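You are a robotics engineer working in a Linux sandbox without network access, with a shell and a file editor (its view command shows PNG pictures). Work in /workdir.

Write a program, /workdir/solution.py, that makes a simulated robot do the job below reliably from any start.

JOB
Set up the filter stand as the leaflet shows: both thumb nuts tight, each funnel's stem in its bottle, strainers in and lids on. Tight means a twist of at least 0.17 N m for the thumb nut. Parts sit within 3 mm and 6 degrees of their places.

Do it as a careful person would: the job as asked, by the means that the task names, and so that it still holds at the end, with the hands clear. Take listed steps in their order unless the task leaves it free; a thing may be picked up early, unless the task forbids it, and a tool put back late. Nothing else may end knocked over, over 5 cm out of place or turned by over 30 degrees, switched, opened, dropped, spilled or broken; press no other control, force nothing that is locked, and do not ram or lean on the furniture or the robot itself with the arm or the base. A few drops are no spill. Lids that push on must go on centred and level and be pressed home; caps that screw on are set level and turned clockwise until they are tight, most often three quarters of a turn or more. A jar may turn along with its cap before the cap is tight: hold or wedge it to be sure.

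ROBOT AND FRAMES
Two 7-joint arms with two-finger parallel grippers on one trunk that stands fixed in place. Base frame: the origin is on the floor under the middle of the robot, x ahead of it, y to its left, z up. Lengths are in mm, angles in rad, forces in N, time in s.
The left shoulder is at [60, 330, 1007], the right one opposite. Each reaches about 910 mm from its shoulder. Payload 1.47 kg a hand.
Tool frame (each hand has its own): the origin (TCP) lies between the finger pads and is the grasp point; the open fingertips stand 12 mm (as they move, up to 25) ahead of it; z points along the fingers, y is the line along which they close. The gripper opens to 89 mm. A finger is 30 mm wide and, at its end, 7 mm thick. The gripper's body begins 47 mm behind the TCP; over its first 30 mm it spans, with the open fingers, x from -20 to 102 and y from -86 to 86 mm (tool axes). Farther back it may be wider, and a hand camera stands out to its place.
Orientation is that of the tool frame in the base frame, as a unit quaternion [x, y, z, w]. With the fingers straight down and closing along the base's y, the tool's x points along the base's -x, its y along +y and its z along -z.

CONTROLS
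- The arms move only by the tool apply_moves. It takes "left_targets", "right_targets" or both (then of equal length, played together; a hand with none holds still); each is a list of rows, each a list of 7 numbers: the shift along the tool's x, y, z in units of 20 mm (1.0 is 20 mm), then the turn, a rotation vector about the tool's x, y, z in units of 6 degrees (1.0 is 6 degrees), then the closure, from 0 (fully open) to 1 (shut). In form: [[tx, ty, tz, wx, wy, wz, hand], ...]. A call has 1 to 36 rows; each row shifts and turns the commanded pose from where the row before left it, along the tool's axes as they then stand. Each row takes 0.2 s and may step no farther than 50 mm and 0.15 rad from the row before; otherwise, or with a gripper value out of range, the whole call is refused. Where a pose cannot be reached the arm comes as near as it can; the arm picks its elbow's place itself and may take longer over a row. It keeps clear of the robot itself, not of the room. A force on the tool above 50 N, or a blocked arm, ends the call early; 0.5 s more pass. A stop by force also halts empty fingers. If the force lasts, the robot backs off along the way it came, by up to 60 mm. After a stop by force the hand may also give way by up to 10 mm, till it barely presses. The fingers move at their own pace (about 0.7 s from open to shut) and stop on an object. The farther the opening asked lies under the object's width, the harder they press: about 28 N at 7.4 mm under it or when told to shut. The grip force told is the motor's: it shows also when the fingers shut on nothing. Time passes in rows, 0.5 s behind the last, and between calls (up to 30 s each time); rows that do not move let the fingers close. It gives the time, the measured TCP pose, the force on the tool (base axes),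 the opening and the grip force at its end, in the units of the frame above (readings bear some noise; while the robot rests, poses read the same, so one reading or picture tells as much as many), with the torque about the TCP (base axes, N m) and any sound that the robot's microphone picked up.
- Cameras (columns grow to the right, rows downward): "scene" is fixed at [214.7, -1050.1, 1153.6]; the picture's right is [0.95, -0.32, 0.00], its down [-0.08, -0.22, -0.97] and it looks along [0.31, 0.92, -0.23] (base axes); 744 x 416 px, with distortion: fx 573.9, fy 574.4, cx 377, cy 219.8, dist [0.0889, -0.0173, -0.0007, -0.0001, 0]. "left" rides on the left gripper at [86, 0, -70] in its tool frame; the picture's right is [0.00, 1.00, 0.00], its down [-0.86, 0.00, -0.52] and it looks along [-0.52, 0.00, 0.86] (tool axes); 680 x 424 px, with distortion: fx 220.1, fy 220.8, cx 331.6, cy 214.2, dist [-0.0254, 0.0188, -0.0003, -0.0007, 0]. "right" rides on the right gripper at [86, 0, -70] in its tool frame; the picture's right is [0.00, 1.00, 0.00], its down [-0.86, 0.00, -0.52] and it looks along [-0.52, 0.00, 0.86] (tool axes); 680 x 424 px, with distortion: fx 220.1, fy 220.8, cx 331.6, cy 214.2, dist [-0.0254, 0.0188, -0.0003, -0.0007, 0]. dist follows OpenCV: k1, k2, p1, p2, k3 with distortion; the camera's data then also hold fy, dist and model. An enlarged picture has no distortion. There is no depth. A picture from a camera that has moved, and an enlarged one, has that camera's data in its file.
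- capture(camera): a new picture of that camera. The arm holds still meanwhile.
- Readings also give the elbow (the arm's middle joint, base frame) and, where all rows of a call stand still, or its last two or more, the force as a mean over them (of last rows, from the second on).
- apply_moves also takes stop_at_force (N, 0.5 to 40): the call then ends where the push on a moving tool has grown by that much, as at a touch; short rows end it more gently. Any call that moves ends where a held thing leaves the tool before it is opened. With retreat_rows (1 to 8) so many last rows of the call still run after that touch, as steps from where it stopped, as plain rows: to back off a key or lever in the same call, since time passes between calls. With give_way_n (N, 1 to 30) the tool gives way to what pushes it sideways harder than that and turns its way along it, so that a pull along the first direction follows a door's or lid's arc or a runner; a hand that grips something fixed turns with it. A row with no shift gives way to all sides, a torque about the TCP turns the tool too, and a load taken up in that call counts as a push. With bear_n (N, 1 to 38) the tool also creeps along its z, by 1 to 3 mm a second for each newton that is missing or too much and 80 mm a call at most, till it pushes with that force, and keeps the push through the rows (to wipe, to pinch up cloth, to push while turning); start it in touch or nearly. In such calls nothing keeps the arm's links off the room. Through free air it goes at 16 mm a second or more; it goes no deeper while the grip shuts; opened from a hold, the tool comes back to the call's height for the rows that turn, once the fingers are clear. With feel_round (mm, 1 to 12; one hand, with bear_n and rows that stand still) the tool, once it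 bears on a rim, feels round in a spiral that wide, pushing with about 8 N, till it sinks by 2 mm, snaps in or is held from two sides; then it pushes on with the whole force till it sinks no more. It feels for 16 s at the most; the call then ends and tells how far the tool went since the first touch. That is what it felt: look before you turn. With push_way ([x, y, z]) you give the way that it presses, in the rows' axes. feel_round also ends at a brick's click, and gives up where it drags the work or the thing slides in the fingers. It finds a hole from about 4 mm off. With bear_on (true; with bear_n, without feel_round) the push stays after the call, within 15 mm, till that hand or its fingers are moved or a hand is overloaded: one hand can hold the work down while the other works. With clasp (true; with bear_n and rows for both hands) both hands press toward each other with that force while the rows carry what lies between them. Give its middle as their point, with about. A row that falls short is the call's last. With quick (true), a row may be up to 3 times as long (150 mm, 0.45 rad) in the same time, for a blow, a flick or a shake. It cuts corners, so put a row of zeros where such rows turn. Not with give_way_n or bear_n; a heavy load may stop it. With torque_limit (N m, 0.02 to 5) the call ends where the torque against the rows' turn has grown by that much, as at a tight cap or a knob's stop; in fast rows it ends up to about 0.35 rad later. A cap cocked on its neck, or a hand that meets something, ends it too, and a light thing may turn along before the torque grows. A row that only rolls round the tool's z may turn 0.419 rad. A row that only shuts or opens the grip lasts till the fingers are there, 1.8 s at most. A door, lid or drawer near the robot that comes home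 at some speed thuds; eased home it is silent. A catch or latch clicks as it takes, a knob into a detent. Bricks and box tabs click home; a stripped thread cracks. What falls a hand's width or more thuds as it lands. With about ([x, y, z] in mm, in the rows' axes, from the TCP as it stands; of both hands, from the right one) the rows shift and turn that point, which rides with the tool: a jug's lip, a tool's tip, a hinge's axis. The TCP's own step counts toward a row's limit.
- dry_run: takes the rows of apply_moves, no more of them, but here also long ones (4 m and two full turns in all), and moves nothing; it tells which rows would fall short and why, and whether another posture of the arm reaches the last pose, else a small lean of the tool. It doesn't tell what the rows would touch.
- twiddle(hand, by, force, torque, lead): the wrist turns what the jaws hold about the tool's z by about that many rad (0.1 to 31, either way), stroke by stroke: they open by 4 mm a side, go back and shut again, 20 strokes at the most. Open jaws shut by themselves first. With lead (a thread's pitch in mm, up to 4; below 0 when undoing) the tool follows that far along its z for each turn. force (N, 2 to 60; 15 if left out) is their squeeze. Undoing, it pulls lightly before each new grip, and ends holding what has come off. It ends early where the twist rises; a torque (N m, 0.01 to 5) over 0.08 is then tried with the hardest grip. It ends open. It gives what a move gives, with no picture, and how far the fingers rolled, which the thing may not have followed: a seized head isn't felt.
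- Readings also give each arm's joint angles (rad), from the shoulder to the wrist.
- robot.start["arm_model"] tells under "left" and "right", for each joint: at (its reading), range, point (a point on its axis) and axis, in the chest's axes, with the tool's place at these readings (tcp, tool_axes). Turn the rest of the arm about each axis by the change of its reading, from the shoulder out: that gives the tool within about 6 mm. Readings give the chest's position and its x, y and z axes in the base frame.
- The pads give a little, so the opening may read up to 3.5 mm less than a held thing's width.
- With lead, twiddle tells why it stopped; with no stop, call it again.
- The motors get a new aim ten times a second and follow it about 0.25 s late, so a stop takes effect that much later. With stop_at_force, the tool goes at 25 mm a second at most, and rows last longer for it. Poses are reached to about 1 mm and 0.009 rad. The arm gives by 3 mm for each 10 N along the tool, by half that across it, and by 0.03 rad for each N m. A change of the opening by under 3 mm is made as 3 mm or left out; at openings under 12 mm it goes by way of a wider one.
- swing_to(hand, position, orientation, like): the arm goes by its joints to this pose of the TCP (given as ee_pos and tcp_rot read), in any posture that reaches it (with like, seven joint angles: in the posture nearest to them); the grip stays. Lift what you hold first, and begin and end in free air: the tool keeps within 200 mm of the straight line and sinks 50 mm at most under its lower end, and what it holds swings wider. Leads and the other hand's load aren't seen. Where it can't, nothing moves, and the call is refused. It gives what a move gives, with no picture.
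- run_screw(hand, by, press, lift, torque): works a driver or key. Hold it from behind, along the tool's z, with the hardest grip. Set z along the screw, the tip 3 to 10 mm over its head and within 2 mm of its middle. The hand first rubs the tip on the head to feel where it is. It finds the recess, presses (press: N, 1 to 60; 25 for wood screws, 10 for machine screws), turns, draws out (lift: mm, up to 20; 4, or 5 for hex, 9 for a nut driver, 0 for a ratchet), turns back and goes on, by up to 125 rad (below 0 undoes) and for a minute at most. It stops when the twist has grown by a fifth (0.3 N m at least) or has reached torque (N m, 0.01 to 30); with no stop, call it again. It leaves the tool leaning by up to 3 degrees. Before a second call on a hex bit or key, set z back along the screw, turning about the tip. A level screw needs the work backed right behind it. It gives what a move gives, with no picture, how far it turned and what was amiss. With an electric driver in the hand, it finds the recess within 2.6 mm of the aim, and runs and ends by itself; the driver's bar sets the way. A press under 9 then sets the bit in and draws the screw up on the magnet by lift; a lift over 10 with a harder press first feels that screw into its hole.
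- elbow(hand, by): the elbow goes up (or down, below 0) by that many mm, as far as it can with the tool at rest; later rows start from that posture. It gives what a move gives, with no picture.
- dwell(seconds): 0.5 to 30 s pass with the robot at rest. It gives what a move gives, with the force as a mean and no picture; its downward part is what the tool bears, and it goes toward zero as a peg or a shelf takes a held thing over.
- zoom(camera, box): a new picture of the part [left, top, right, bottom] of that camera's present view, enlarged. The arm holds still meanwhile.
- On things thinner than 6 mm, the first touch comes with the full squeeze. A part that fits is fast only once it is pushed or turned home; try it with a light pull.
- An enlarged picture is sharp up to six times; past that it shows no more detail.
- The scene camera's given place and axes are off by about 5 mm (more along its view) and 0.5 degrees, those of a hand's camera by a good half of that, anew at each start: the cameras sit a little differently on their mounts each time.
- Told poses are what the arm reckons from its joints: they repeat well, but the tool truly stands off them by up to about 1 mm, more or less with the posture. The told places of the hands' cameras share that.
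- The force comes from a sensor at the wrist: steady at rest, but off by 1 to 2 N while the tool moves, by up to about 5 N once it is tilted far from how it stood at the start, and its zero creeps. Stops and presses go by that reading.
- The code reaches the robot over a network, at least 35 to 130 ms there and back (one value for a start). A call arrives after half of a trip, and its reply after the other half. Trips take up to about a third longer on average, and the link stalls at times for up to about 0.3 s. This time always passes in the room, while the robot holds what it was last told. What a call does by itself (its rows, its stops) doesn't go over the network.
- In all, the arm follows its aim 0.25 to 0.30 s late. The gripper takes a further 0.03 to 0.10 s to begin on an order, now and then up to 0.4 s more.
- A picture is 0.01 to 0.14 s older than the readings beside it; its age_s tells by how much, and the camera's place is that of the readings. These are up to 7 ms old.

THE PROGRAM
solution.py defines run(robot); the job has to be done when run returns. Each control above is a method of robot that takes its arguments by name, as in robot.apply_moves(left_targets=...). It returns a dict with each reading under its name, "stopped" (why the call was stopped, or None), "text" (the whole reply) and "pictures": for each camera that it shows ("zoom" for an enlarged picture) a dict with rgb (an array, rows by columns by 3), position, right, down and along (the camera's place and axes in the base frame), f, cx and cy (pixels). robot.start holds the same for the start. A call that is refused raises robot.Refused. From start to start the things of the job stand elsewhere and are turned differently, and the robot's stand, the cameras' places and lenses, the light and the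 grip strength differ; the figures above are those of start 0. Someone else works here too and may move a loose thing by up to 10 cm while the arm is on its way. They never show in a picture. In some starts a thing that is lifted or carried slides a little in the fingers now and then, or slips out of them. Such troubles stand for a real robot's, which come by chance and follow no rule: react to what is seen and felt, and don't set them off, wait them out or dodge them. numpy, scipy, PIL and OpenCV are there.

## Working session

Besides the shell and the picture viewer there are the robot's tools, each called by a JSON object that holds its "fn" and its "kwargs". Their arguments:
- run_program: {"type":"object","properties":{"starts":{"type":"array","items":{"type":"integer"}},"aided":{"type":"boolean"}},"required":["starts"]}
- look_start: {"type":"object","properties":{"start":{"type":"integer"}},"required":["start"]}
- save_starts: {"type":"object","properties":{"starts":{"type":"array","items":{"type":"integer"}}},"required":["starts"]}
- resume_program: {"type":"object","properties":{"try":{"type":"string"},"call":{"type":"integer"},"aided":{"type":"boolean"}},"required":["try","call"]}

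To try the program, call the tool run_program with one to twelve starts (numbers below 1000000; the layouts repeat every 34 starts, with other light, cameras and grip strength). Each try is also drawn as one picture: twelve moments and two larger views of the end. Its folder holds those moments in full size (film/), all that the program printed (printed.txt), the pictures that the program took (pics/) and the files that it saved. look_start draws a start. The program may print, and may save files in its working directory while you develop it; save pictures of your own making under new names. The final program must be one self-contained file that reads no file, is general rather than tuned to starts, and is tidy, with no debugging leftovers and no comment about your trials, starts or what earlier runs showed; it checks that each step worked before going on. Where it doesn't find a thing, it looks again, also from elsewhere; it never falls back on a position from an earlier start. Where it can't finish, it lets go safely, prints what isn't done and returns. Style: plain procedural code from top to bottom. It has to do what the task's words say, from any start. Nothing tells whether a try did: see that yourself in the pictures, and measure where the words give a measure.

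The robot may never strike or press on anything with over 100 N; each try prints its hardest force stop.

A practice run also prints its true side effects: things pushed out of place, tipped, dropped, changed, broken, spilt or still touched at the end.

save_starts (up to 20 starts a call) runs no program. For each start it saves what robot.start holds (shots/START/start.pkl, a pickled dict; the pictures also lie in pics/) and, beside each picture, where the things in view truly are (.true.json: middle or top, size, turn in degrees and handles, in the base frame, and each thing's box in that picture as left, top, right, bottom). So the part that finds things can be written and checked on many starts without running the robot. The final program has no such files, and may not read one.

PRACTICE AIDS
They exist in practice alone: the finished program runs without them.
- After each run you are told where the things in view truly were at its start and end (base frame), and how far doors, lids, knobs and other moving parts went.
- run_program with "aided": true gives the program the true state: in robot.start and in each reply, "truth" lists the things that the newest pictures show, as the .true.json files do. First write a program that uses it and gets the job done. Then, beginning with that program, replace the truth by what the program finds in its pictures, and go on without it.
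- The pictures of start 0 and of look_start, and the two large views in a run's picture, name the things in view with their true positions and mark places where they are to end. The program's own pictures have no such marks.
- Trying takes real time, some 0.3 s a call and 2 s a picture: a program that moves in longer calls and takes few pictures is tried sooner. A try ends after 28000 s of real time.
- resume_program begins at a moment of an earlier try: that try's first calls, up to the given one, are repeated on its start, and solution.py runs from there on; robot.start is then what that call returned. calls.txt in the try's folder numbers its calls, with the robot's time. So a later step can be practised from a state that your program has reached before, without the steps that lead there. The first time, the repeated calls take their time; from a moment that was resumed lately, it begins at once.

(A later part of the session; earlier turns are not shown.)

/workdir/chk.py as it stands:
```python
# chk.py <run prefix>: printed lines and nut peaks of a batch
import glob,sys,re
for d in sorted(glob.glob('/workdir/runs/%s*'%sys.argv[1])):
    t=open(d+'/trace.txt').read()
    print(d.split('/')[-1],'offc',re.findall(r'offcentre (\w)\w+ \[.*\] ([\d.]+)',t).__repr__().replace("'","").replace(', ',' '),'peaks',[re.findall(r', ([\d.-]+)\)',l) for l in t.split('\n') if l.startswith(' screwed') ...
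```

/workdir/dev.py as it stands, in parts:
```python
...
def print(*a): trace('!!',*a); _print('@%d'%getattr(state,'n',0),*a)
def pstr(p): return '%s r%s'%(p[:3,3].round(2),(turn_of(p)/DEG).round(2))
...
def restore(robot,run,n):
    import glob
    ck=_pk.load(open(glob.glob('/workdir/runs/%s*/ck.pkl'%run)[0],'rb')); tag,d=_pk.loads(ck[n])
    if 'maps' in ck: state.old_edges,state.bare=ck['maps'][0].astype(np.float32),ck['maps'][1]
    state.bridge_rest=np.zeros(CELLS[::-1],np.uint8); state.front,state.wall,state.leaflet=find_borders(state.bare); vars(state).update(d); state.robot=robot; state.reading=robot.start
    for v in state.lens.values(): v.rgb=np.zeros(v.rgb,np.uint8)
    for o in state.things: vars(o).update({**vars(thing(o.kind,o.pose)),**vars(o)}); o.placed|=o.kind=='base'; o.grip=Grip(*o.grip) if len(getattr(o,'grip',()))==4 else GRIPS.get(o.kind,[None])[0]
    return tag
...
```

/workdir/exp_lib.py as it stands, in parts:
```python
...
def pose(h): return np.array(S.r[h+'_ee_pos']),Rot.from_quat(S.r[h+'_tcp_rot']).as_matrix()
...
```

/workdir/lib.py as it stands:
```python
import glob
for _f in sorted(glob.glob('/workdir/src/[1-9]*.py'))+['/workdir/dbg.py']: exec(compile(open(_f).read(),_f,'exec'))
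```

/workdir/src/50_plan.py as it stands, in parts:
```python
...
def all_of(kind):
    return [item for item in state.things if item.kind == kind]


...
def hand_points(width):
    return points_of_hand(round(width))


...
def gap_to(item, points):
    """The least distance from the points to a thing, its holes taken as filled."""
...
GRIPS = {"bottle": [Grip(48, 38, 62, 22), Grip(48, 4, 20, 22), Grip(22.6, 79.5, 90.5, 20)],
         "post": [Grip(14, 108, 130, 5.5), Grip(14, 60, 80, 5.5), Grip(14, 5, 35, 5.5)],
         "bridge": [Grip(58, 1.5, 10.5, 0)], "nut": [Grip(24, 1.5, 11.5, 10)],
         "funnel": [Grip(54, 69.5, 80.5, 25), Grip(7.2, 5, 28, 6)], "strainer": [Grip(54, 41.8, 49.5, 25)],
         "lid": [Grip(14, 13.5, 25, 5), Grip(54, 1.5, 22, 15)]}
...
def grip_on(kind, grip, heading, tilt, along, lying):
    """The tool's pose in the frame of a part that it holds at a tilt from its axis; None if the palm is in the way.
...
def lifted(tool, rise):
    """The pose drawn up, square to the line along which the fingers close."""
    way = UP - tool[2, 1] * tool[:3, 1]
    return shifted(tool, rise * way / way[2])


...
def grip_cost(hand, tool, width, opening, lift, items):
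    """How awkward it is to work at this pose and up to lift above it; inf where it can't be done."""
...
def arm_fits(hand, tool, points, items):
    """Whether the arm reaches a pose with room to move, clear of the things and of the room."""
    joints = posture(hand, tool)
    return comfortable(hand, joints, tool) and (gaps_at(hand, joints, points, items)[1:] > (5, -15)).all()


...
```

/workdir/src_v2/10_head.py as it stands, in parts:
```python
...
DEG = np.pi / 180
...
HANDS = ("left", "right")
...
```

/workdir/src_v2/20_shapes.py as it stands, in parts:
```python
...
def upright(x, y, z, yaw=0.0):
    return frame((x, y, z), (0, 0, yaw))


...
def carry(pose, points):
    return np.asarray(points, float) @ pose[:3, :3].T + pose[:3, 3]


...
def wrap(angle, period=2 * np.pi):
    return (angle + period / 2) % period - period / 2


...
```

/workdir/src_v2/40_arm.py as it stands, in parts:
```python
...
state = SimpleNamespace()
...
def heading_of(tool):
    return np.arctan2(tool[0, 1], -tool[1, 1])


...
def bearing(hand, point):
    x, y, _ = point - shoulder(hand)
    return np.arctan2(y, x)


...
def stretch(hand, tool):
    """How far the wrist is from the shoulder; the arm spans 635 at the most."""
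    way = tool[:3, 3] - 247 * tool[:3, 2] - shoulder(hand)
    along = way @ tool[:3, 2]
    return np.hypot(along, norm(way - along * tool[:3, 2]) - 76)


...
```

```bash
cd /workdir && cat tw.sh st.sh; python3 chk.py 054; ./tw.sh 054_start180 168 200 | cut -c1-220
```

```text
#!/bin/bash
# tw.sh run from to : trace between two call numbers
awk -v a=$2 -v b=$3 '{ if ($1 ~ /^#[0-9]+$/) n=substr($1,2)+0 } n>=a && n<=b' /workdir/runs/$1/trace.txt | sed 's/ T \[[^]]*\]//; s/; the commanded pose.*//; s/  */ /g' | sed "${J:-s/ Ey[^]]*\]//}" | cut -c1-${W:-170}
#!/bin/bash
# st.sh run [from-regex] [to-regex] : compact trace
f=$(ls -d /workdir/runs/$1* | head -1)/trace.txt
sed -n "/${2:-.}/,/${3:-ZZZZ}/p" $f | sed 's/ T \[[^]]*\]//; s/; the commanded pose.*//; s/  */ /g' | cut -c1-${W:-200} | head -${N:-45}
054_start173 offc [(f 2.2) (f 1.6) (f 1.4) (s 0.7) (s 1.2) (l 1.1) (l 0.9)] peaks []
054_start176 offc [(f 1.5) (f 0.6) (f 0.5) (s 1.1) (s 0.7) (l 0.3) (l 0.7)] peaks []
054_start179 offc [(f 0.6) (f 1.0) (s 1.0) (s 1.2) (l 0.7) (l 0.3)] peaks []
054_start180 offc [] peaks []
054_start181 offc [(f 0.4) (f 1.2) (s 0.2) (s 3.8) (s 0.2) (l 0.9) (l 1.1)] peaks []
054_start182 offc [(f 1.3) (f 0.7) (s 0.3) (s 0.7) (l 0.2) (l 0.7)] peaks []
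 #168 242s settle l 2 [704.3, 191.1, 948.4] F [0.1, 0.0, -0.2] w 24.8 18.2 
 #169 244s insert l 6 [704.6, 191.5, 942.0] F [-0.4, 0.2, 4.2] w 24.8 18.2 
 depth [0.66 0.04 8.92]
 #170 245s settle l 2 [704.6, 191.5, 942.0] F [0.2, 0.1, 0.5] w 24.8 18.0 
 #171 246s set_opening l 3 [704.6, 191.5, 942.0] F [0.0, -0.2, 0.1] w 33.1 0.2 
 #172 248s let_go l 3 [704.4, 191.6, 958.9] F [-0.1, -0.1, -0.2] w 33.1 0.0 
===== nut 1 @172 real 211 cpu 20 rss 316
 grip right w 24 tilt 24 along 0 head 8 94 from [ 665.63 -148.16 766. ] r[ 0. 0. 128.33] rest None 0.4s
 #173 250s travel l 3 [704.4, 191.6, 966.3] F [0.0, -0.3, -0.2] w 33.1 0.0 
 #174 252s swing l 0 [639.2, 355.3, 1261.8] F [0.0, -0.1, 0.2] w 33.1 0.0 
 #175 253s swing l 0 [494.0, 283.4, 1394.6] F [0.1, 0.4, -0.3] w 33.1 0.0 
 #176 254s travel l 2 [480.4, 300.5, 1399.7] F [0.2, 0.1, -0.6] w 33.1 0.0 
 #177 259s travel r 19 [659.9, -149.1, 830.1] F [1.1, -0.1, -1.0] w 40.3 0.0 
 fit100 @178 seen_loose nut [ 665.91 -149.84 766. ] r[ 0. 0. 128.33] d [ 0.3 -1.7 0. ] s 0.57 w 0.34
 fit101 @178 seen_loose nut [ 666.18 -149.87 767.22] r[ 0.16 1.03 128.33] d [ 0.6 -1.7 1.2] s 0.61 w 0.37
 #179 260s take r 2 [661.6, -151.1, 812.5] F [0.8, -0.2, -1.1] w 40.3 0.0 
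 #180 262s take r 5 [662.2, -150.4, 795.5] F [1.1, 0.0, -1.2] w 40.3 0.0 
 fit102 @181 seen_loose nut [ 665.88 -150.11 766. ] r[ 0. 0. 128.33] d [-0. -0.3 0. ] s 0.53 w 0.31
 fit103 @181 seen_loose nut [ 666.37 -150.01 767.42] r[ 0.24 0.26 128.33] d [ 0.5 -0.2 1.4] s 0.62 w 0.37
 #182 263s settle r 2 [662.2, -150.4, 795.6] F [0.9, -0.1, -1.3] w 40.3 0.0 
 #183 264s settle r 2 [662.9, -150.7, 795.5] F [0.7, -0.3, -1.1] w 40.3 0.1 
 #184 266s set_opening r 4 [662.9, -150.7, 795.5] F [0.7, -0.2, -1.1] w 24.8 17.7 
 #185 267s move_on r 3 [663.0, -150.1, 814.2] F [1.0, -0.1, -1.4] w 24.8 17.6 
 #186 269s travel r 5 [663.1, -150.5, 888.6] F [0.9, -0.2, -1.4] w 24.8 18.0 
 #187 271s swing r 0 [580.0, 109.5, 949.5] F [-1.7, 3.4, 0.9] w 15.5 0.1 ['heard: thud', 'stopped (right hand): the held thing left the tool
!! With a nut: the nut is out of the fingers.
 #188 272s set_opening r 2 [585.5, 102.4, 948.4] F [0.7, -0.4, -0.5] w 21.6 0.0 
 #189 274s free_hand r 6 [585.8, 102.3, 1008.9] F [0.7, -0.4, -0.5] w 21.6 0.0 
== search @189 nut [580.95 112.97 921.43] r[ -0.02 -0.22 -165.36]
 #190 275s travel r 2 [585.7, 102.3, 1008.4] F [0.9, -0.6, -0.2] w 21.6 0.0 
 #191 277s swing r 0 [592.9, -232.1, 1070.8] F [0.8, -0.3, -0.3] w 21.6 0.2 
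 #192 279s swing r 0 [420.6, -469.4, 1100.1] F [0.5, 0.0, -0.1] w 21.6 0.0 
 #193 281s travel r 2 [419.0, -471.0, 1100.1] F [0.5, -0.4, -0.2] w 21.6 0.0 
 #194 282s travel l 2 [480.2, 300.5, 1399.9] F [0.3, 0.2, -0.4] w 88.9 0.1 
 #195 284s swing l 0 [500.6, 42.0, 1059.7] F [0.1, 0.0, -0.1] w 88.9 0.1 
 #196 285s travel l 2 [501.3, 44.0, 1060.7] F [-0.1, -0.1, 0.0] w 88.9 0.1 
 #198 287s travel l 6 [501.5, 183.6, 1059.3] F [0.0, 0.1, 0.0] w 88.9 0.1 
 match104 @199 nut [581. 113.] s 0.27 (array([604., 127., 746.]), 0) 1s
 match105 @199 nut [604. 127.] s 0.40 (array([603., 126., 749.]), 1) 1s
!! found nut [603. 126. 749.] lean 1
!! With a nut: no grip reaches the nut and its place.
== search @199 nut [603.04 126.5 742.27] r[0.54 1.22 0. ]
 #200 291s travel l 6 [523.1, 56.5, 1060.0] F [-0.2, 0.1, -0.2] w 88.9 0.0 
```

```bash
cd /workdir && N=200 ./tw.sh 054_start176 135 250 | grep -v "   #" | cut -c1-200
```

```text
 #135 202s set_opening l 3 [585.8, 44.7, 916.3] F [-0.1, 0.4, 0.0] w 67.2 0.1 
 #136 204s let_go l 3 [585.3, 45.1, 933.9] F [0.1, 0.3, -0.1] w 67.2 0.0 
 #137 204s look_back l 2 [585.2, 45.0, 953.9] F [0.0, 0.0, 0.0] w 67.2 0.1 
 fit84 @138 look_back bridge [577.63 86.56 892.5 ] r[ 0. 0. 100.9] d [0.6 1.2 0. ] s 0.32 w 0.31
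 fit85 @138 look_back bridge [577.92 84.94 893.98] r[ -0.09 -0.53 100.95] d [ 0.9 -0.5 1.5] s 0.52 w 0.50
===== nut -1 @138 real 164 cpu 19 rss 313
 grip right w 24 tilt 0 along 0 head 18 77 from [ 610.72 -128.35 766. ] r[ 0. 0. 77.56] rest None 0.4s
 #139 206s travel l 2 [585.1, 45.0, 953.6] F [-0.1, 0.1, 0.0] w 67.2 0.0 
 #140 208s swing l 0 [584.6, 214.6, 1251.0] F [0.0, 0.2, 0.5] w 67.2 0.1 
 #141 210s swing l 0 [494.1, 283.4, 1394.8] F [-0.1, 0.2, 0.2] w 67.2 0.0 
 #142 211s travel l 2 [479.9, 300.5, 1399.7] F [-0.1, 0.0, 0.4] w 67.2 0.1 
 #143 215s travel r 18 [611.4, -128.7, 829.3] F [-0.2, -0.1, 0.4] w 40.5 0.1 
 fit86 @144 seen_loose nut [ 609.77 -128.45 766. ] r[ 0. 0. 77.56] d [-0.9 -0.1 0. ] s 0.58 w 0.37
 fit87 @144 seen_loose nut [ 610.12 -128.25 766.65] r[ 0.63 0.05 77.56] d [-0.6 0.1 0.6] s 0.61 w 0.39
 #145 216s take r 2 [609.8, -129.3, 810.3] F [0.0, 0.2, 0.0] w 40.5 0.0 
 #146 218s take r 5 [609.6, -128.6, 792.2] F [0.4, 0.0, 0.0] w 40.5 0.0 
 fit88 @147 seen_loose nut [ 609.55 -128.41 766. ] r[ 0. 0. 77.56] d [-0.2 0. 0. ] s 0.55 w 0.34
 fit89 @147 seen_loose nut [ 610.16 -128.2 766.76] r[ 0.26 0.21 77.56] d [0.4 0.2 0.8] s 0.58 w 0.37
 #148 220s set_opening r 4 [609.5, -128.7, 792.1] F [0.0, 0.0, -0.1] w 24.8 23.5 
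 #149 221s move_on r 3 [609.6, -128.6, 810.8] F [0.0, 0.2, 0.1] w 24.8 24.0 
 #150 223s travel r 6 [609.9, -128.5, 926.9] F [-0.2, 0.0, 0.1] w 24.8 23.4 
 #151 225s swing r 0 [594.0, -1.3, 968.7] F [-0.4, 0.2, 0.5] w 24.8 23.7 
 #152 226s travel r 2 [594.0, -1.1, 968.3] F [-0.1, 0.1, 0.0] w 24.8 23.3 
 fit90 @153 look_in_hand nut [593.37 0.84 942.7 ] r[ -0.53 0.1 136.35] d [-0.7 1.8 0.5] s 0.64 w 0.40
 fit91 @153 look_in_hand nut [593.39 0.92 942.79] r[ -0.58 0.06 136.35] d [-0.7 1.9 0.6] s 0.64 w 0.40
 fit92 @153 look_in_hand nut [593.38 0.9 942.77] r[ -0.57 0.08 136.35] d [-0.7 1.9 10.6] s 0.64 w 0.40
 fit93 @153 look_in_hand nut [591.82 -8.18 927.66] r[ -4.07 27.31 134.3 ] d [-2.3 -7.2 5.5] s 0.30 w 0.16
 inhand [ 1.65 -1.17 -0.5 ] [-0.1 -0.1 0. ]
 fit94 @154 look_at_seat post [594.28 3.46 746. ] r[ 0. 0. -78.55] d [-0. 4.6 0. ] s 0.28 w 0.06
 fit95 @154 look_at_seat post [594.39 3.51 746. ] r[ 0. 0. -78.55] d [0.1 4.6 0. ] s 0.28 w 0.06
 #155 228s settle r 2 [595.4, 1.4, 945.2] F [-0.4, 0.2, 0.2] w 24.8 23.9 
 #156 230s insert r 6 [595.8, 2.0, 942.3] F [-0.2, 0.4, 0.3] w 24.8 23.9 ["stopped in row 6 (right hand): the force on the tool changed by as much as was asked
 #157 231s insert r 2 [595.8, 1.9, 946.2] F [-0.2, 0.2, -0.4] w 24.8 23.6 
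 #158 232s travel r 2 [595.5, 0.3, 968.1] F [0.3, 0.1, 0.0] w 24.8 23.0 
 fit96 @159 look_in_hand nut [594.92 2.17 942.41] r[ -0.24 0.77 136.35] d [ 0.2 -0.2 -0.1] s 0.61 w 0.39
 fit97 @159 look_in_hand nut [594.92 2.14 942.39] r[ -0.29 0.87 136.35] d [ 0.2 -0.2 -0.1] s 0.61 w 0.39
 fit98 @159 look_in_hand nut [594.91 2.13 942.38] r[ -0.26 0.89 136.35] d [ 0.2 -0.2 9.9] s 0.61 w 0.39
 fit99 @159 look_in_hand nut [594.57 1.79 923.77] r[ 2.34 -11.83 135.99] d [-0.2 -0.5 1.3] s 0.29 w 0.17
 inhand [0.03 0.21 0.08] [-0.04 -0.6 0. ]
 fit100 @160 look_at_seat post [594.81 3.33 746. ] r[ 0. 0. -78.55] d [ 0.5 -0.1 0. ] s 0.27 w 0.07
 fit101 @160 look_at_seat post [594.8 3.33 746. ] r[ 0. 0. -78.55] d [ 0.5 -0.1 0. ] s 0.27 w 0.07
 #161 233s settle r 2 [594.7, 1.4, 945.1] F [0.4, 0.2, -0.1] w 24.8 24.0 
 #162 234s settle r 2 [594.9, 1.1, 945.6] F [0.3, 0.4, -0.1] w 24.8 23.2 
 #163 235s settle r 2 [595.6, 1.6, 945.4] F [0.3, 0.2, -0.2] w 24.8 24.0 
 #164 237s insert r 6 [597.0, 1.6, 942.0] F [-0.3, 0.1, 0.4] w 24.8 23.9 ["stopped in row 6 (right hand): the force on the tool changed by as much as was asked
 #165 238s insert r 2 [596.6, 1.9, 947.0] F [0.3, -0.1, -0.2] w 24.8 23.5 
 #166 239s settle r 2 [595.5, 2.2, 946.0] F [0.1, 0.3, 0.1] w 24.8 23.8 
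 #167 241s insert r 7 [596.4, 3.0, 942.1] F [0.0, 0.2, 1.0] w 24.8 24.2 ["stopped in row 7 (right hand): the force on the tool changed by as much as was asked
 #168 242s insert r 2 [596.3, 3.1, 946.3] F [-0.1, 0.1, -0.1] w 24.8 23.6 
 #169 244s settle r 2 [594.7, 0.1, 945.1] F [-0.1, -0.2, 0.2] w 24.8 23.6 
 #170 245s insert r 6 [596.6, 1.2, 941.9] F [-0.2, 0.0, 0.9] w 24.8 23.9 ["stopped in row 6 (right hand): the force on the tool changed by as much as was asked
 #171 246s insert r 2 [596.4, 1.3, 946.4] F [0.2, 0.2, 0.3] w 24.8 23.5 
 #172 248s settle r 2 [594.5, 1.5, 945.6] F [-0.1, 0.1, 0.1] w 24.8 23.6 
 #173 249s insert r 6 [595.8, 1.3, 942.1] F [-0.2, -0.2, 0.8] w 24.8 24.0 ["stopped in row 6 (right hand): the force on the tool changed by as much as was asked
 #174 250s insert r 2 [595.8, 1.5, 946.5] F [0.0, 0.3, 0.3] w 24.8 23.7 
 #175 252s travel r 2 [595.5, 0.4, 967.8] F [0.3, 0.2, 0.2] w 24.8 23.9 
 fit102 @176 look_in_hand nut [594.96 2.47 942.03] r[ -0.25 1.47 136.44] d [-0. -0.1 -0.1] s 0.61 w 0.39
 fit103 @176 look_in_hand nut [594.94 2.43 942.01] r[ -0.2 1.66 136.44] d [-0. -0.1 -0.1] s 0.61 w 0.39
 fit104 @176 look_in_hand nut [594.95 2.44 942.02] r[ -0.25 1.64 136.44] d [-0. -0.1 9.9] s 0.61 w 0.39
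 fit105 @176 look_in_hand nut [596.15 3.56 929.61] r[ -2.97 -3.39 136.41] d [1.2 1. 7.5] s 0.32 w 0.18
 inhand [0.21 0.01 0.07] [ 0.09 -1.12 -0. ]
 fit106 @177 look_at_seat post [594.64 3.52 746. ] r[ 0. 0. -78.55] d [-0.2 0.2 0. ] s 0.24 w 0.06
 fit107 @177 look_at_seat post [594.6 3.5 746. ] r[ 0. 0. -78.55] d [-0.2 0.2 0. ] s 0.24 w 0.06
 #178 253s settle r 2 [596.0, 0.9, 946.2] F [-0.2, 0.4, -0.3] w 24.8 23.8 
 #179 255s insert r 7 [597.0, 1.5, 942.1] F [-0.1, 0.0, 1.0] w 24.8 23.3 ["stopped in row 7 (right hand): the force on the tool changed by as much as was asked
 #180 256s insert r 2 [597.0, 1.5, 946.3] F [-0.1, 0.0, -0.1] w 24.8 24.2 
 #181 257s settle r 2 [595.6, 3.2, 945.9] F [-0.4, 0.1, -0.1] w 24.8 23.7 
 #182 259s insert r 7 [596.4, 3.2, 941.7] F [0.0, 0.1, 0.9] w 24.8 23.3 ["stopped in row 7 (right hand): the force on the tool changed by as much as was asked
 #183 260s insert r 2 [596.4, 3.0, 946.9] F [0.6, 0.3, 0.1] w 24.8 23.4 
 #184 261s settle r 2 [594.6, -0.6, 945.8] F [0.1, 0.2, 0.0] w 24.8 23.5 
 #185 264s insert r 7 [596.0, -0.5, 942.0] F [0.1, 0.1, 0.7] w 24.8 23.8 ["stopped in row 7 (right hand): the force on the tool changed by as much as was asked
 #186 264s insert r 2 [596.1, -0.5, 946.3] F [0.1, 0.4, 0.3] w 24.8 23.3 
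 #187 266s settle r 2 [592.9, 1.4, 946.0] F [-0.1, 0.0, 0.1] w 24.8 24.2 
 #188 268s insert r 7 [593.8, 1.9, 941.3] F [-0.2, 0.5, 0.8] w 24.8 23.1 ["stopped in row 7 (right hand): the force on the tool changed by as much as was asked
 #189 269s insert r 2 [593.7, 1.8, 946.8] F [0.1, -0.1, 0.1] w 24.8 23.1 
 #190 270s settle r 2 [597.2, 0.9, 945.4] F [-0.3, 0.3, -0.4] w 24.8 23.3 
 #191 272s insert r 6 [598.0, 1.3, 941.3] F [-0.3, 0.5, 1.0] w 24.8 22.9 ["stopped in row 6 (right hand): the force on the tool changed by as much as was asked
 #192 273s insert r 2 [597.9, 1.0, 946.2] F [-0.3, 0.7, 0.0] w 24.8 23.1 
!! With a nut: the nut does not go into its place.
 #193 277s travel r 15 [609.5, -129.1, 844.8] F [0.3, 0.2, 0.0] w 24.8 23.5 
 #194 281s set_down r 19 [609.7, -129.0, 792.6] F [-0.2, 0.0, 0.7] w 24.8 23.3 ["stopped in row 18 (right hand): the force on the tool changed by as much as was asked
 #195 282s settle r 2 [609.8, -129.0, 792.6] F [-0.3, 0.1, 0.9] w 24.8 23.2 
 #196 283s set_opening r 3 [609.8, -129.0, 792.6] F [-0.2, 0.1, 0.3] w 32.7 0.0 
 #197 285s let_go r 3 [609.7, -129.0, 811.8] F [-0.3, 0.1, 0.0] w 32.7 0.1 
 #198 286s set_opening r 2 [609.6, -129.0, 811.6] F [-0.4, 0.1, 0.0] w 38.9 0.1 
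 #199 288s free_hand r 6 [609.3, -129.1, 871.1] F [-0.3, 0.2, 0.2] w 38.9 0.0 
== search @199 nut [ 610.85 -127.52 766.81] r[ 0.82 1.91 77.67]
 #200 290s travel r 9 [530.4, -196.5, 1059.3] F [0.0, 1.0, 0.5] w 88.8 0.0 
 #202 292s travel r 6 [529.9, -56.8, 1059.6] F [0.7, 0.9, 0.9] w 88.8 0.1 
 match108 @203 nut [ 611. -127.] s 0.51 (array([ 610., -129., 773.]), 0) 0s
 match109 @203 nut [ 610. -129.] s 0.51 (array([ 610., -129., 773.]), 0) 0s
!! found nut [ 610. -129. 773.] lean 0
 grip right w 24 tilt 8 along 0 head 18 77 from [ 610.19 -128.59 766.06] r[-0.11 0.18 77.68] rest None 0.4s
 #204 296s travel r 10 [608.6, -128.5, 830.9] F [0.2, 0.1, 0.4] w 40.5 0.1 
 fit110 @205 seen_loose nut [ 610.08 -127.96 766.06] r[-0.11 0.18 77.68] d [-0.1 0.6 0. ] s 0.58 w 0.36
 fit111 @205 seen_loose nut [ 610.34 -127.81 766.64] r[ 0.35 -0.04 77.68] d [0.1 0.8 0.6] s 0.60 w 0.38
 #206 297s take r 2 [609.2, -128.0, 811.7] F [-0.2, 0.6, 0.2] w 40.5 0.0 
 #207 299s take r 5 [609.1, -128.1, 794.4] F [0.2, -0.1, 0.5] w 40.5 0.2 
 fit112 @208 seen_loose nut [ 609.98 -127.96 766.06] r[-0.11 0.18 77.68] d [-0.1 0. 0. ] s 0.51 w 0.32
 fit113 @208 seen_loose nut [ 610.61 -127.72 767.12] r[ 0.35 0.28 77.68] d [0.5 0.2 1.1] s 0.56 w 0.36
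 #209 301s set_opening r 4 [609.1, -128.0, 794.8] F [-0.1, -0.3, 0.8] w 24.3 22.9 
 #210 302s move_on r 3 [608.6, -127.6, 812.9] F [0.4, 0.2, -0.1] w 24.3 23.0 
 #211 306s travel r 13 [592.8, -6.4, 969.7] F [0.2, 0.0, -0.3] w 24.3 22.8 
 fit114 @212 look_in_hand nut [592.19 -4.48 941.96] r[ -0.04 0.06 136.98] d [-0.8 1.1 1. ] s 0.59 w 0.37
 fit115 @212 look_in_hand nut [592.2 -4.43 942.03] r[ -0.08 0.01 136.97] d [-0.8 1.2 1.1] s 0.59 w 0.37
 fit116 @212 look_in_hand nut [592.2 -4.45 942. ] r[ -0.03 0.04 136.97] d [-0.8 1.1 11. ] s 0.59 w 0.37
 fit117 @212 look_in_hand nut [591.87 -5.83 930.45] r[ -1.13 8.53 136.75] d [-1.1 -0.2 9.5] s 0.31 w 0.16
 inhand [ 1. -1.01 -0.87] [-0.01 0.12 -0. ]
 fit118 @213 look_at_seat post [594.03 1.71 746. ] r[ 0. 0. -78.55] d [-0.6 -1.8 0. ] s 0.20 w 0.06
 fit119 @213 look_at_seat post [594.01 1.7 746. ] r[ 0. 0. -78.55] d [-0.6 -1.8 0. ] s 0.21 w 0.06
!! With a nut: the place for the nut is not seen.
 #214 309s travel r 11 [609.1, -128.2, 847.9] F [-0.1, 0.3, 0.3] w 24.3 22.1 
 #215 314s set_down r 19 [609.8, -127.5, 794.6] F [0.0, 0.5, 0.9] w 24.3 22.5 ["stopped in row 18 (right hand): the force on the tool changed by as much as was asked
 #216 315s settle r 2 [610.0, -127.7, 794.6] F [0.1, 0.2, 0.6] w 24.3 22.1 
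 #217 316s set_opening r 3 [610.0, -127.7, 794.6] F [0.2, 0.1, 0.3] w 33.5 0.1 
 #218 317s let_go r 3 [609.4, -127.9, 813.1] F [0.0, 0.4, 0.1] w 33.5 0.1 
 #219 319s set_opening r 2 [609.5, -127.7, 812.1] F [0.0, 0.0, 0.3] w 39.7 0.1 
 #220 320s free_hand r 6 [609.2, -128.1, 872.8] F [0.1, 0.5, 0.5] w 39.7 0.1 
== search @220 base [577.25 90.07 740. ] r[ 0. 0. 101.32]
 #221 324s travel r 17 [420.9, -470.0, 1099.7] F [-0.1, 0.3, 0.4] w 39.7 0.0 
 #222 326s travel l 2 [479.9, 300.4, 1399.7] F [0.3, 0.2, 0.5] w 88.8 0.1 
 #223 328s swing l 0 [539.0, 179.8, 1240.8] F [0.1, 0.3, 0.6] w 88.8 0.1 
 #224 330s swing l 0 [497.6, 20.5, 1059.4] F [-0.2, 0.0, 0.3] w 88.8 0.0 
 #225 331s travel l 2 [496.8, 19.4, 1060.7] F [0.3, 0.3, 0.0] w 88.8 0.0 
 #227 333s travel l 6 [496.5, 159.8, 1060.1] F [0.0, 0.4, 0.1] w 88.8 0.0 
 match120 @228 base [577. 90.] s 0.36 (array([575., 85., 752.]), 0) 1s
 match121 @228 base [575. 85.] s 0.36 (array([575., 85., 752.]), 0) 1s
!! found base [575. 85. 752.] lean 0
== search @228 nut [ 611.19 -126.05 766.86] r[-0.16 0.06 77.56]
 #229 336s travel l 2 [496.6, 159.4, 1060.1] F [0.1, 0.3, 0.4] w 88.8 0.0 
 #230 337s swing l 0 [509.9, 264.7, 1251.3] F [0.3, 0.1, 0.5] w 88.8 0.0 
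 #231 339s swing l 0 [494.3, 283.4, 1395.1] F [0.1, 0.2, 0.3] w 88.8 0.1 
 #232 340s travel l 2 [480.2, 300.2, 1399.3] F [0.4, 0.3, 0.5] w 88.8 0.1 
 #233 343s travel r 11 [531.2, -195.5, 1060.1] F [-0.4, 0.6, 0.9] w 88.3 0.2 
 #235 345s travel r 6 [531.8, -56.1, 1060.1] F [-0.1, 0.7, 0.6] w 88.3 0.1 
 match122 @236 nut [ 611. -126.] s 0.50 (array([ 610., -127., 774.]), 0) 0s
 match123 @236 nut [ 610. -127.] s 0.50 (array([ 610., -127., 774.]), 0) 0s
!! found nut [ 610. -127. 774.] lean 0
 grip left w 24 tilt 8 along 0 head -42 13 from [ 610.2 -127.1 767.12] r[-0.22 -0.19 77.68] rest None 0.5s
 #237 350s travel r 16 [419.4, -470.6, 1100.2] F [-0.3, 0.5, -0.3] w 88.3 0.0 
 #238 351s travel l 2 [480.1, 300.3, 1399.3] F [0.1, 0.3, 0.3] w 39.7 0.1 
 #239 354s swing l 0 [584.6, 279.7, 1361.8] F [0.1, 0.4, 0.4] w 39.7 0.1 
 #240 355s swing l 0 [692.8, 109.3, 1147.5] F [0.2, 0.6, 0.7] w 39.7 0.0 
 #241 357s swing l 0 [609.0, -125.3, 886.4] F [-0.1, 0.8, -0.2] w 39.7 0.1 
 #242 359s travel l 4 [609.8, -127.7, 832.0] F [0.1, 0.5, 0.4] w 39.7 0.1 
 fit124 @243 seen_loose nut [ 611.09 -125.5 767.12] r[-0.22 -0.19 77.68] d [0.9 1.6 0. ] s 0.62 w 0.39
 fit125 @243 seen_loose nut [ 610.93 -125.32 766.84] r[ 0.47 -0.25 77.68] d [ 0.7 1.8 -0.3] s 0.62 w 0.39
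 #244 360s take l 2 [610.2, -125.7, 812.5] F [-0.1, 0.3, 0.4] w 39.7 0.0 
 #245 362s take l 5 [610.3, -125.7, 794.6] F [0.2, 0.1, 0.4] w 39.7 0.1 
 fit126 @246 seen_loose nut [ 611.23 -125.57 767.12] r[-0.22 -0.19 77.68] d [ 0.1 -0.1 0. ] s 0.61 w 0.38
 fit127 @246 seen_loose nut [ 611.27 -125.46 767.21] r[ 0.57 -0.8 77.68] d [0.2 0. 0.1] s 0.63 w 0.39
 #247 363s settle l 2 [610.4, -125.7, 794.9] F [0.3, 0.2, 0.3] w 39.7 0.1 
 #248 364s settle l 2 [610.3, -125.7, 794.9] F [0.1, 0.2, 0.4] w 39.7 0.1 
 #249 366s settle l 2 [611.0, -124.5, 795.2] F [0.2, 0.3, 0.4] w 39.7 0.0 
 #250 367s set_opening l 4 [610.8, -124.8, 795.3] F [0.2, 0.1, 0.3] w 24.3 23.4 
```

```bash
cd /workdir && cat sf.py; cat dbg.py | head -40; python3 sf.py 054_start176 2 0.8 94 118 ; grep -h "look_at_seat post" runs/05[34]*/trace.txt | awk '{print $(NF-2), $NF}' | tr '\n' ';'
```

```text
# sf.py run cols scale idx...  (idx 'r12' = raw)
from lib import *
import sys
LOG,_=load(sys.argv[1]); ims=[]
for a in sys.argv[4:]:
    e=LOG[int(a.lstrip('r'))]
    ims.append(draw(e['views'][-1],[] if a[0]=='r' else [(e['kind'],e['result'][0],e['others'])],float(sys.argv[3]),'%s %s %.2f'%(a,e['kind'],e['result'][1])))
sheet(ims,int(sys.argv[2]))
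import pickle,glob,time
def draw(view,items,sc=1.0,txt=''):
    im=cv2.resize(view.rgb[...,::-1].copy(),None,fx=sc,fy=sc,interpolation=cv2.INTER_AREA if sc<1 else cv2.INTER_CUBIC)
    for kind,pose,*o in items:
        P,_=outline(kind,carry(inverse(pose),view.pose[:3,3]),1.5); P=carry(pose,P)
        s=in_sight(view,P,o[0] if o else ()); uv,_=project(view,P)
        for (u,v),k in zip((uv+0.5)*sc-0.5,s):
            if abs(u)<5000 and abs(v)<5000: cv2.circle(im,(int(round(u*8)),int(round(v*8))),6,(0,255,0) if k else (0,0,255),-1,cv2.LINE_AA,3)
    cv2.putText(im,txt,(3,14),0,0.45,(0,0,0),3);cv2.putText(im,txt,(3,14),0,0.45,(0,255,255),1)
    return im
def sheet(ims,cols,name='v/a.png'):
    h=max(i.shape[0] for i in ims); w=max(i.shape[1] for i in ims)
    M=np.zeros(((len(ims)+cols-1)//cols*h,cols*w,3),np.uint8)
    for k,i in enumerate(ims): M[k//cols*h:k//cols*h+i.shape[0],k%cols*w:k%cols*w+i.shape[1]]=i
    cv2.imwrite(name,M)
def pstr(p): return '%s r%s'%(p[:3,3].round(2),(turn_of(p)/DEG).round(2))
def oldview(p,corr=None):
    h=p['hand']; t=frame(p['read'][h+'_ee_pos']); t[:3,:3]=Rotation.from_quat(p['read'][h+'_tcp_rot']).as_matrix()
    return make_view(p,np.eye(4) if corr is None else corr,t,p['read'][h+'_gripper_width'])
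np.set_printoptions(suppress=True,linewidth=200)
def load(run):
    LOG,EXTRA=pickle.load(open((glob.glob('/workdir/runs/%s/log.pkl'%run)+glob.glob('/workdir/runs/%s*/log.pkl'%run))[0],'rb'))
    vs=[v for e in LOG for v in e['views']]+[v for l in EXTRA.values() if isinstance(l,list) for v in l if hasattr(v,'rgb')]
    for v in vs:
        v.mask=None
        if v.rgb.ndim==1: v.rgb=cv2.imdecode(v.rgb,1)
    return LOG,EXTRA
0.40 0.16;0.40 0.16;0.51 0.18;0.51 0.18;0.57 0.15;0.57 0.15;0.44 0.15;0.44 0.15;0.47 0.11;0.47 0.11;0.52 0.14;0.52 0.14;0.39 0.13;0.39 0.13;0.49 0.13;0.49 0.13;0.48 0.20;0.48 0.20;0.54 0.29;0.54 0.29;0.52 0.13;0.52 0.13;0.52 0.13;0.53 0.13;0.36 0.17;0.36 0.17;0.52 0.13;0.52 0.13;0.58 0.13;0.58 0.13;0.44 0.19;0.44 0.19;0.61 0.15;0.61 0.15;0.55 0.14;0.55 0.14;0.40 0.17;0.40 0.17;0.55 0.20;0.55 0.20;0.55 0.15;0.55 0.16;0.54 0.30;0.54 0.30;0.28 0.06;0.28 0.06;0.27 0.07;0.27 0.07;0.24 0.06;0.24 0.06;0.20 0.06;0.21 0.06;0.47 0.12;0.48 0.12;0.47 0.13;0.47 0.13;0.39 0.14;0.39 0.14;0.56 0.15;0.56 0.15;0.58 0.23;0.58 0.23;0.41 0.17;0.41 0.17;0.44 0.18;0.44 0.18;0.39 0.16;0.39 0.16;0.42 0.19;0.42 0.19;0.42 0.20;0.42 0.20;0.52 0.14;0.51 0.14;0.54 0.24;0.54 0.24;0.30 0.15;0.30 0.15;0.39 0.11;0.39 0.11;0.51 0.13;0.51 0.13;
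```

View /workdir/v/a.png

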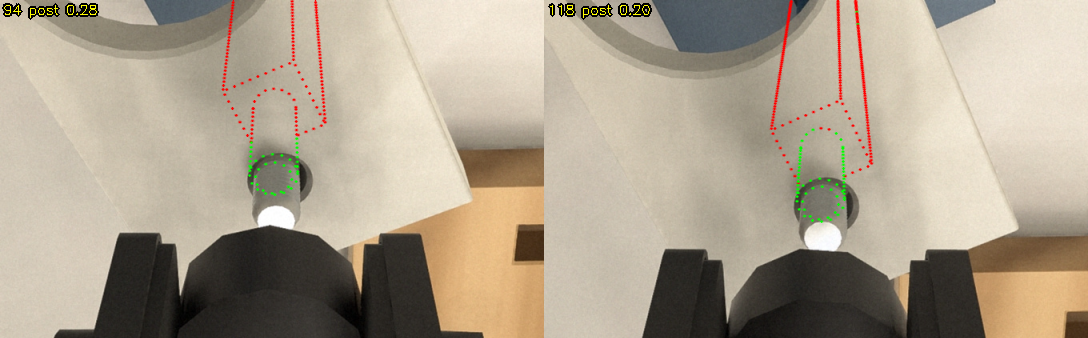

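```bash
cd /workdir && cat t51.py; cat lib.py
```

```text
from lib import *
import sys,pickle,glob
src=open('dev.py').read(); exec(src[src.index('def restore'):src.index('_mount=mount')].replace('_pk','pickle'))
for run,n,kind,side in eval(sys.argv[1]):
    ck=pickle.load(open(glob.glob('runs/%s*/ck.pkl'%run)[0],'rb')); n=min(k for k in ck if k!='maps' and k>=n)
    print(restore(SimpleNamespace(start={}),run,n),n)
    part=[s for s in all_of(kind) if not s.placed and toppled(s)][0]; seat=seat_of(kind,side)
    for k in range(3):
        t=time.time(); ch,pick,place,rest=plan_move(part,seat)
        print(ch[0],ch[1],'tilt %.0f'%(ch[2]/DEG),'z',pick[:3,2].round(2),place[:3,2].round(2),'rest',rest is not None and (rest[:3,3].round(),round(lean_of(rest)/DEG),round(lean_of(place@inverse(pick)@part.pose)/DEG)),'%.0fs'%(time.time()-t))
        if rest is None: break
        part.pose=rest
import glob
for _f in sorted(glob.glob('/workdir/src/[1-9]*.py'))+['/workdir/dbg.py']: exec(compile(open(_f).read(),_f,'exec'))
```

View /workdir/runs/054_start180/film.png

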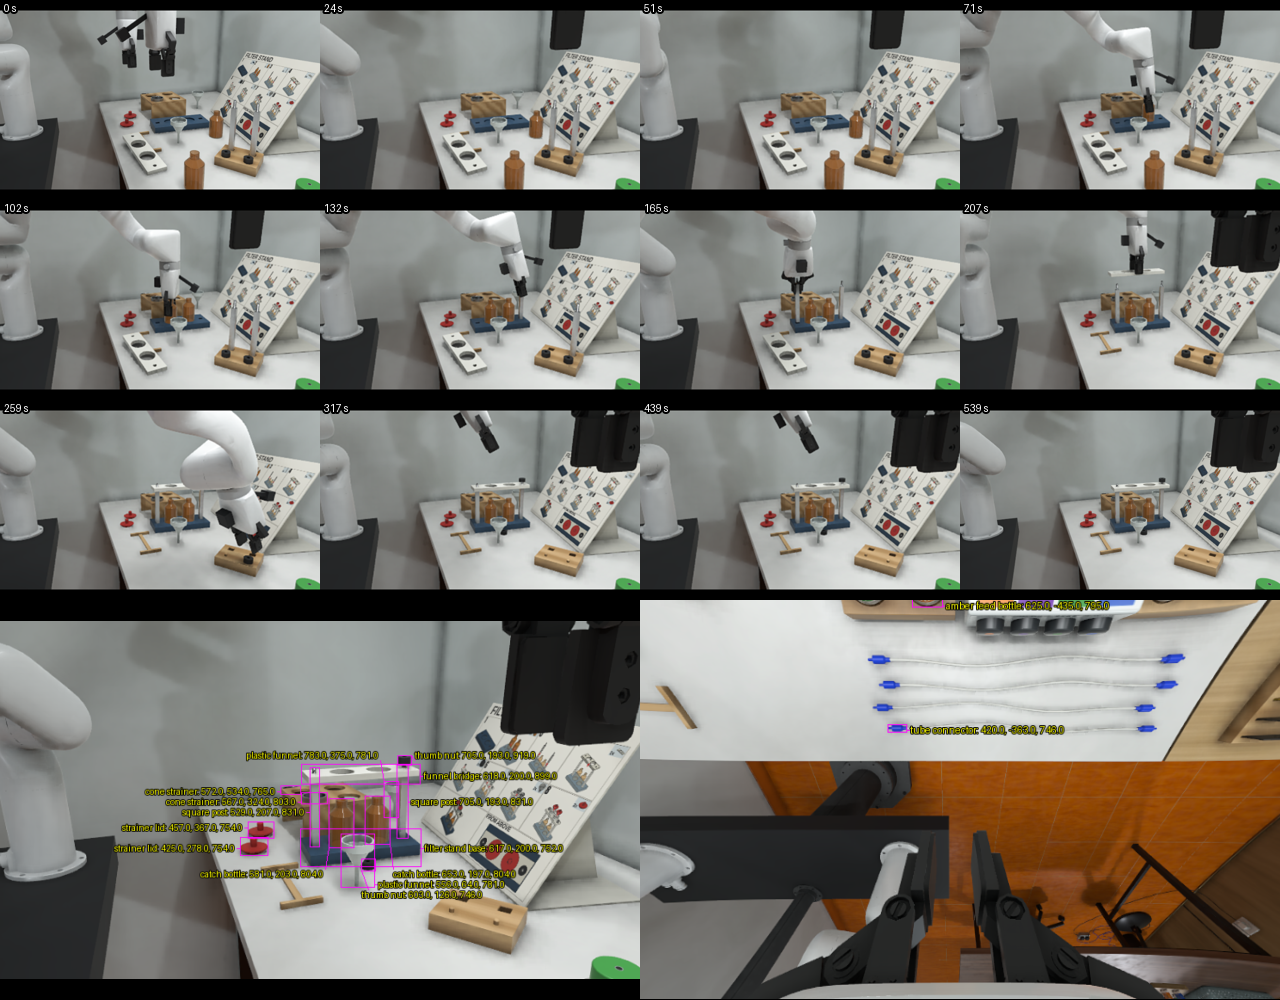

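```bash
cd /workdir && cat > t66.py <<'E'
from lib import *
import sys,pickle,glob,collections
src=open('dev.py').read(); exec(src[src.index('def restore'):src.index('_mount=mount')].replace('_pk','pickle'))
print(restore(SimpleNamespace(start={}),'054_start180',199))
part=[s for s in all_of('nut') if not s.placed][0]; print(pstr(part.pose), pstr(all_of('base')[0].pose))
part.pose=upright(603,126.5,741,0)
items=[i for i in state.things if i is not part]; grip=GRIPS['nut'][0]
for hand in HANDS:
  for tilt in np.arange(0,60,8):
    row=[]
    for h in np.arange(0,360,15):
        hold=grip_on('nut',grip,h*DEG,tilt*DEG,0,False); tool=part.pose@hold
        c=grip_cost(hand,tool,24,40,18,items)
        pts=np.vstack([carry(lifted(tool,r),hand_points(40)) for r in (2,25)])
        g={i.kind:round(gap_to(i,pts)) for i in items if gap_to(i,pts)<0.5}
        if not g or c<np.inf: row.append((int(h),round(c,1),int(stretch(hand,tool)),int(abs(wrap(heading_of(tool)-bearing(hand,tool[:3,3])))/DEG),bool(arm_fits(hand,tool,hand_points(40),items))))
    print(hand,tilt,row)
E
python3 t66.py
```

```text
('search', 'nut')
[603.04 126.5  742.27] r[0.54 1.22 0.  ] [617.62 198.81 740.  ] r[  0.     0.   175.44]
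left 0 []
left 8 []
left 16 []
left 24 []
left 32 []
left 40 []
left 48 []
left 56 []
right 0 []
right 8 []
right 16 []
right 24 []
right 32 []
right 40 []
right 48 []
right 56 []
```

```bash
cd /workdir && cat > t66.py <<'E'
from lib import *
import sys,pickle,glob,collections
src=open('dev.py').read(); exec(src[src.index('def restore'):src.index('_mount=mount')].replace('_pk','pickle'))
print(restore(SimpleNamespace(start={}),'054_start180',199))
part=[s for s in all_of('nut') if not s.placed][0]
part.pose=upright(603,126.5,741,0)
items=[i for i in state.things if i is not part]; grip=GRIPS['nut'][0]
print([(i.kind,i.pose[:3,3].round()) for i in items])
for tilt in np.arange(0,60,8):
    row=[]
    for h in np.arange(0,360,15):
        hold=grip_on('nut',grip,h*DEG,tilt*DEG,0,False); tool=part.pose@hold
        pts=np.vstack([carry(lifted(tool,r),hand_points(40)) for r in (2,25)])
        g={i.kind[:3]:round(gap_to(i,pts)) for i in items if gap_to(i,pts)<0.5}
        if min(g.values(),default=0)>-12: row.append((int(h),g))
    print(tilt,row)
E
python3 t66.py
```

```text
('search', 'nut')
[('base', array([618., 199., 740.])), ('rack', array([606., 366., 740.])), ('bridge', array([617., 200., 892.])), ('lid', array([458., 367., 740.])), ('lid', array([425., 278., 740.])), ('bottle', array([582., 202., 758.])), ('bottle', array([653., 196., 758.])), ('strainer', array([568., 324., 778.])), ('strainer', array([574., 534., 740.])), ('funnel', array([784., 375., 740.])), ('funnel', array([557.,  64., 740.])), ('nut', array([705., 192., 904.])), ('block', array([ 667., -109.,  740.])), ('post', array([705., 192., 746.])), ('post', array([530., 206., 746.]))]
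0 [(0, {'bas': -4, 'bri': -4, 'bot': -1}), (15, {'bas': -6, 'bri': -5, 'bot': -5}), (30, {'bas': -6, 'bri': -5, 'bot': -10}), (135, {'bas': -6, 'bri': -5, 'bot': -7, 'fun': -6, 'pos': -1}), (150, {'bas': -6, 'bri': -5, 'fun': -6, 'pos': 0}), (165, {'bas': -5, 'bri': -4, 'bot': -9, 'fun': -6}), (180, {'bas': -4, 'bri': -4, 'bot': -1}), (195, {'bas': -6, 'bri': -4, 'bot': -5}), (210, {'bas': -6, 'bri': -4, 'bot': -7}), (225, {'bas': -4, 'bri': -4, 'bot': -9}), (240, {'bas': 0, 'bri': -4}), (255, {'bri': -4}), (270, {'bri': -4}), (285, {'bri': -4}), (300, {'bas': -3, 'bri': -4, 'fun': -6}), (315, {'bas': -6, 'bri': -4, 'fun': -6}), (330, {'bas': -6, 'bri': -4, 'fun': -6}), (345, {'bas': -5, 'bri': -4, 'bot': -9, 'fun': -6})]
8 [(0, {'bas': -4, 'bri': -6, 'bot': -8, 'fun': -4}), (15, {'bas': -7, 'bri': -6, 'bot': -5}), (30, {'bas': -8, 'bri': -6, 'bot': -5}), (45, {'bas': -6, 'bri': -6, 'bot': -9}), (60, {'bas': -2, 'bri': -6, 'bot': -7}), (75, {'bri': -6, 'bot': -4}), (90, {'bri': -6, 'bot': -7}), (105, {'bas': 0, 'bri': -6, 'bot': -7, 'fun': -2}), (120, {'bas': -5, 'bri': -6, 'bot': -5, 'fun': -7}), (135, {'bas': -7, 'bri': -6, 'fun': -7}), (150, {'bas': -7, 'bri': -6, 'fun': -4}), (165, {'bas': -5, 'bri': -6, 'bot': -2, 'fun': -3}), (180, {'bas': -4, 'bri': -6, 'bot': -11}), (195, {'bas': -6, 'bri': -6, 'bot': -5}), (210, {'bas': -5, 'bri': -6, 'bot': -7}), (225, {'bas': -4, 'bri': -5, 'bot': -10}), (240, {'bas': 0, 'bri': -5, 'bot': -10}), (255, {'bri': -5}), (270, {'bri': -4, 'bot': -3}), (285, {'bri': -5, 'bot': -10}), (300, {'bas': -3, 'bri': -5, 'bot': -2, 'fun': -2}), (315, {'bas': -5, 'bri': -5, 'fun': -4}), (330, {'bas': -6, 'bri': -6, 'bot': -8, 'fun': -5}), (345, {'bas': -5, 'bri': -6, 'bot': -10, 'fun': -7})]
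16 [(0, {'bas': -4, 'bri': -6, 'bot': -8, 'fun': -5}), (15, {'bas': -7, 'bri': -6, 'bot': -5, 'fun': -3}), (30, {'bas': -9, 'bri': -6, 'bot': -1, 'fun': 0}), (45, {'bas': -7, 'bri': -6, 'fun': 0}), (60, {'bas': -4, 'bri': -6, 'fun': 0}), (75, {'bri': -6, 'fun': 0}), (90, {'bri': -6, 'fun': -1}), (105, {'bas': -2, 'bri': -6, 'fun': -5}), (120, {'bas': -6, 'bri': -6, 'fun': -7}), (135, {'bas': -8, 'bri': -6, 'fun': -6}), (150, {'bas': -8, 'bri': -5, 'fun': -2}), (165, {'bas': -6, 'bri': -6, 'bot': -3, 'fun': 0}), (195, {'bas': -5, 'bri': -6, 'bot': -11}), (210, {'bas': -5, 'bri': -6, 'bot': -2}), (225, {'bas': -4, 'bri': -6, 'bot': -7}), (240, {'bri': -6, 'bot': -7}), (255, {'bri': -6, 'bot': -7}), (270, {'bri': -6, 'bot': -10}), (300, {'bas': -2, 'bri': -6, 'bot': -5}), (315, {'bas': -4, 'bri': -6, 'bot': -10, 'fun': -1})]
24 [(0, {'bas': -4, 'bri': -6, 'bot': -8, 'fun': -7}), (15, {'bas': -6, 'bri': -3, 'bot': -5, 'fun': -7}), (30, {'bas': -6, 'bri': -4, 'fun': -6}), (45, {'bas': -6, 'bri': -4, 'fun': -6}), (60, {'bas': -5, 'bri': -4, 'fun': -6}), (75, {'bri': -4, 'fun': -6}), (90, {'bri': -4, 'fun': -7}), (105, {'bas': -3, 'bri': -4, 'fun': -7}), (120, {'bas': -6, 'bri': -4, 'fun': -8}), (135, {'bas': -6, 'bri': -4, 'fun': -4}), (150, {'bas': -6, 'bri': -4, 'fun': -3}), (165, {'bas': -6, 'bri': -6, 'bot': -3}), (210, {'bas': -5, 'bri': -6, 'bot': -10}), (300, {'bas': -2, 'bri': -6, 'bot': -5, 'pos': -4})]
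32 [(0, {'bas': -4, 'bri': -6, 'bot': -8, 'fun': -7}), (15, {'bas': -6, 'bri': -1, 'bot': -3, 'fun': -7}), (30, {'bas': -6, 'bri': -6, 'fun': -6}), (45, {'bas': -4, 'bri': -6, 'fun': -6}), (60, {'bas': -3, 'bri': -6, 'fun': -6}), (75, {'bas': 0, 'bri': -6, 'fun': -6}), (90, {'bri': -6, 'fun': -7}), (105, {'bas': -3, 'bri': -6, 'fun': -7}), (120, {'bas': -3, 'bri': -6, 'fun': -9}), (135, {'bas': -5, 'bri': -6, 'fun': -6}), (150, {'bas': -6, 'bri': 0, 'fun': -2}), (165, {'bas': -5, 'bri': -6, 'bot': -3}), (300, {'bas': -1, 'bri': -6, 'bot': -5, 'pos': -5})]
40 [(0, {'bas': -4, 'bri': -6, 'bot': -8, 'fun': -10}), (15, {'bas': -4, 'bot': 0, 'fun': -9}), (75, {'fun': -11}), (90, {'fun': -8}), (105, {'fun': -10}), (120, {'bas': -3, 'fun': -7}), (135, {'bas': -4, 'fun': -3}), (150, {'bas': -4}), (165, {'bas': -4, 'bri': -5, 'bot': -3}), (300, {'bas': -2, 'bri': -6, 'bot': -5, 'pos': -5})]
48 [(0, {'bas': -4, 'bri': -4, 'bot': -8, 'fun': -9}), (45, {'bas': -2, 'fun': -10}), (60, {'bas': -1, 'fun': -11}), (75, {'fun': -11}), (105, {'fun': -10}), (120, {'bas': -2, 'fun': -9}), (135, {'bas': -3, 'fun': -1}), (150, {'bas': -4}), (165, {'bas': -4, 'bri': -3, 'bot': -3}), (300, {'bas': -4, 'bri': -5, 'bot': -5, 'pos': -5})]
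56 [(0, {'bas': -6, 'bot': -7, 'fun': -11}), (45, {'bas': -1, 'fun': -11}), (60, {'bas': 0, 'fun': -11}), (75, {'fun': -11}), (120, {'bas': 0, 'fun': -5}), (135, {'bas': -3}), (150, {'bas': -5}), (165, {'bas': -4, 'bot': -3}), (300, {'bas': -6, 'bri': -6, 'bot': -5, 'pos': -6})]
```

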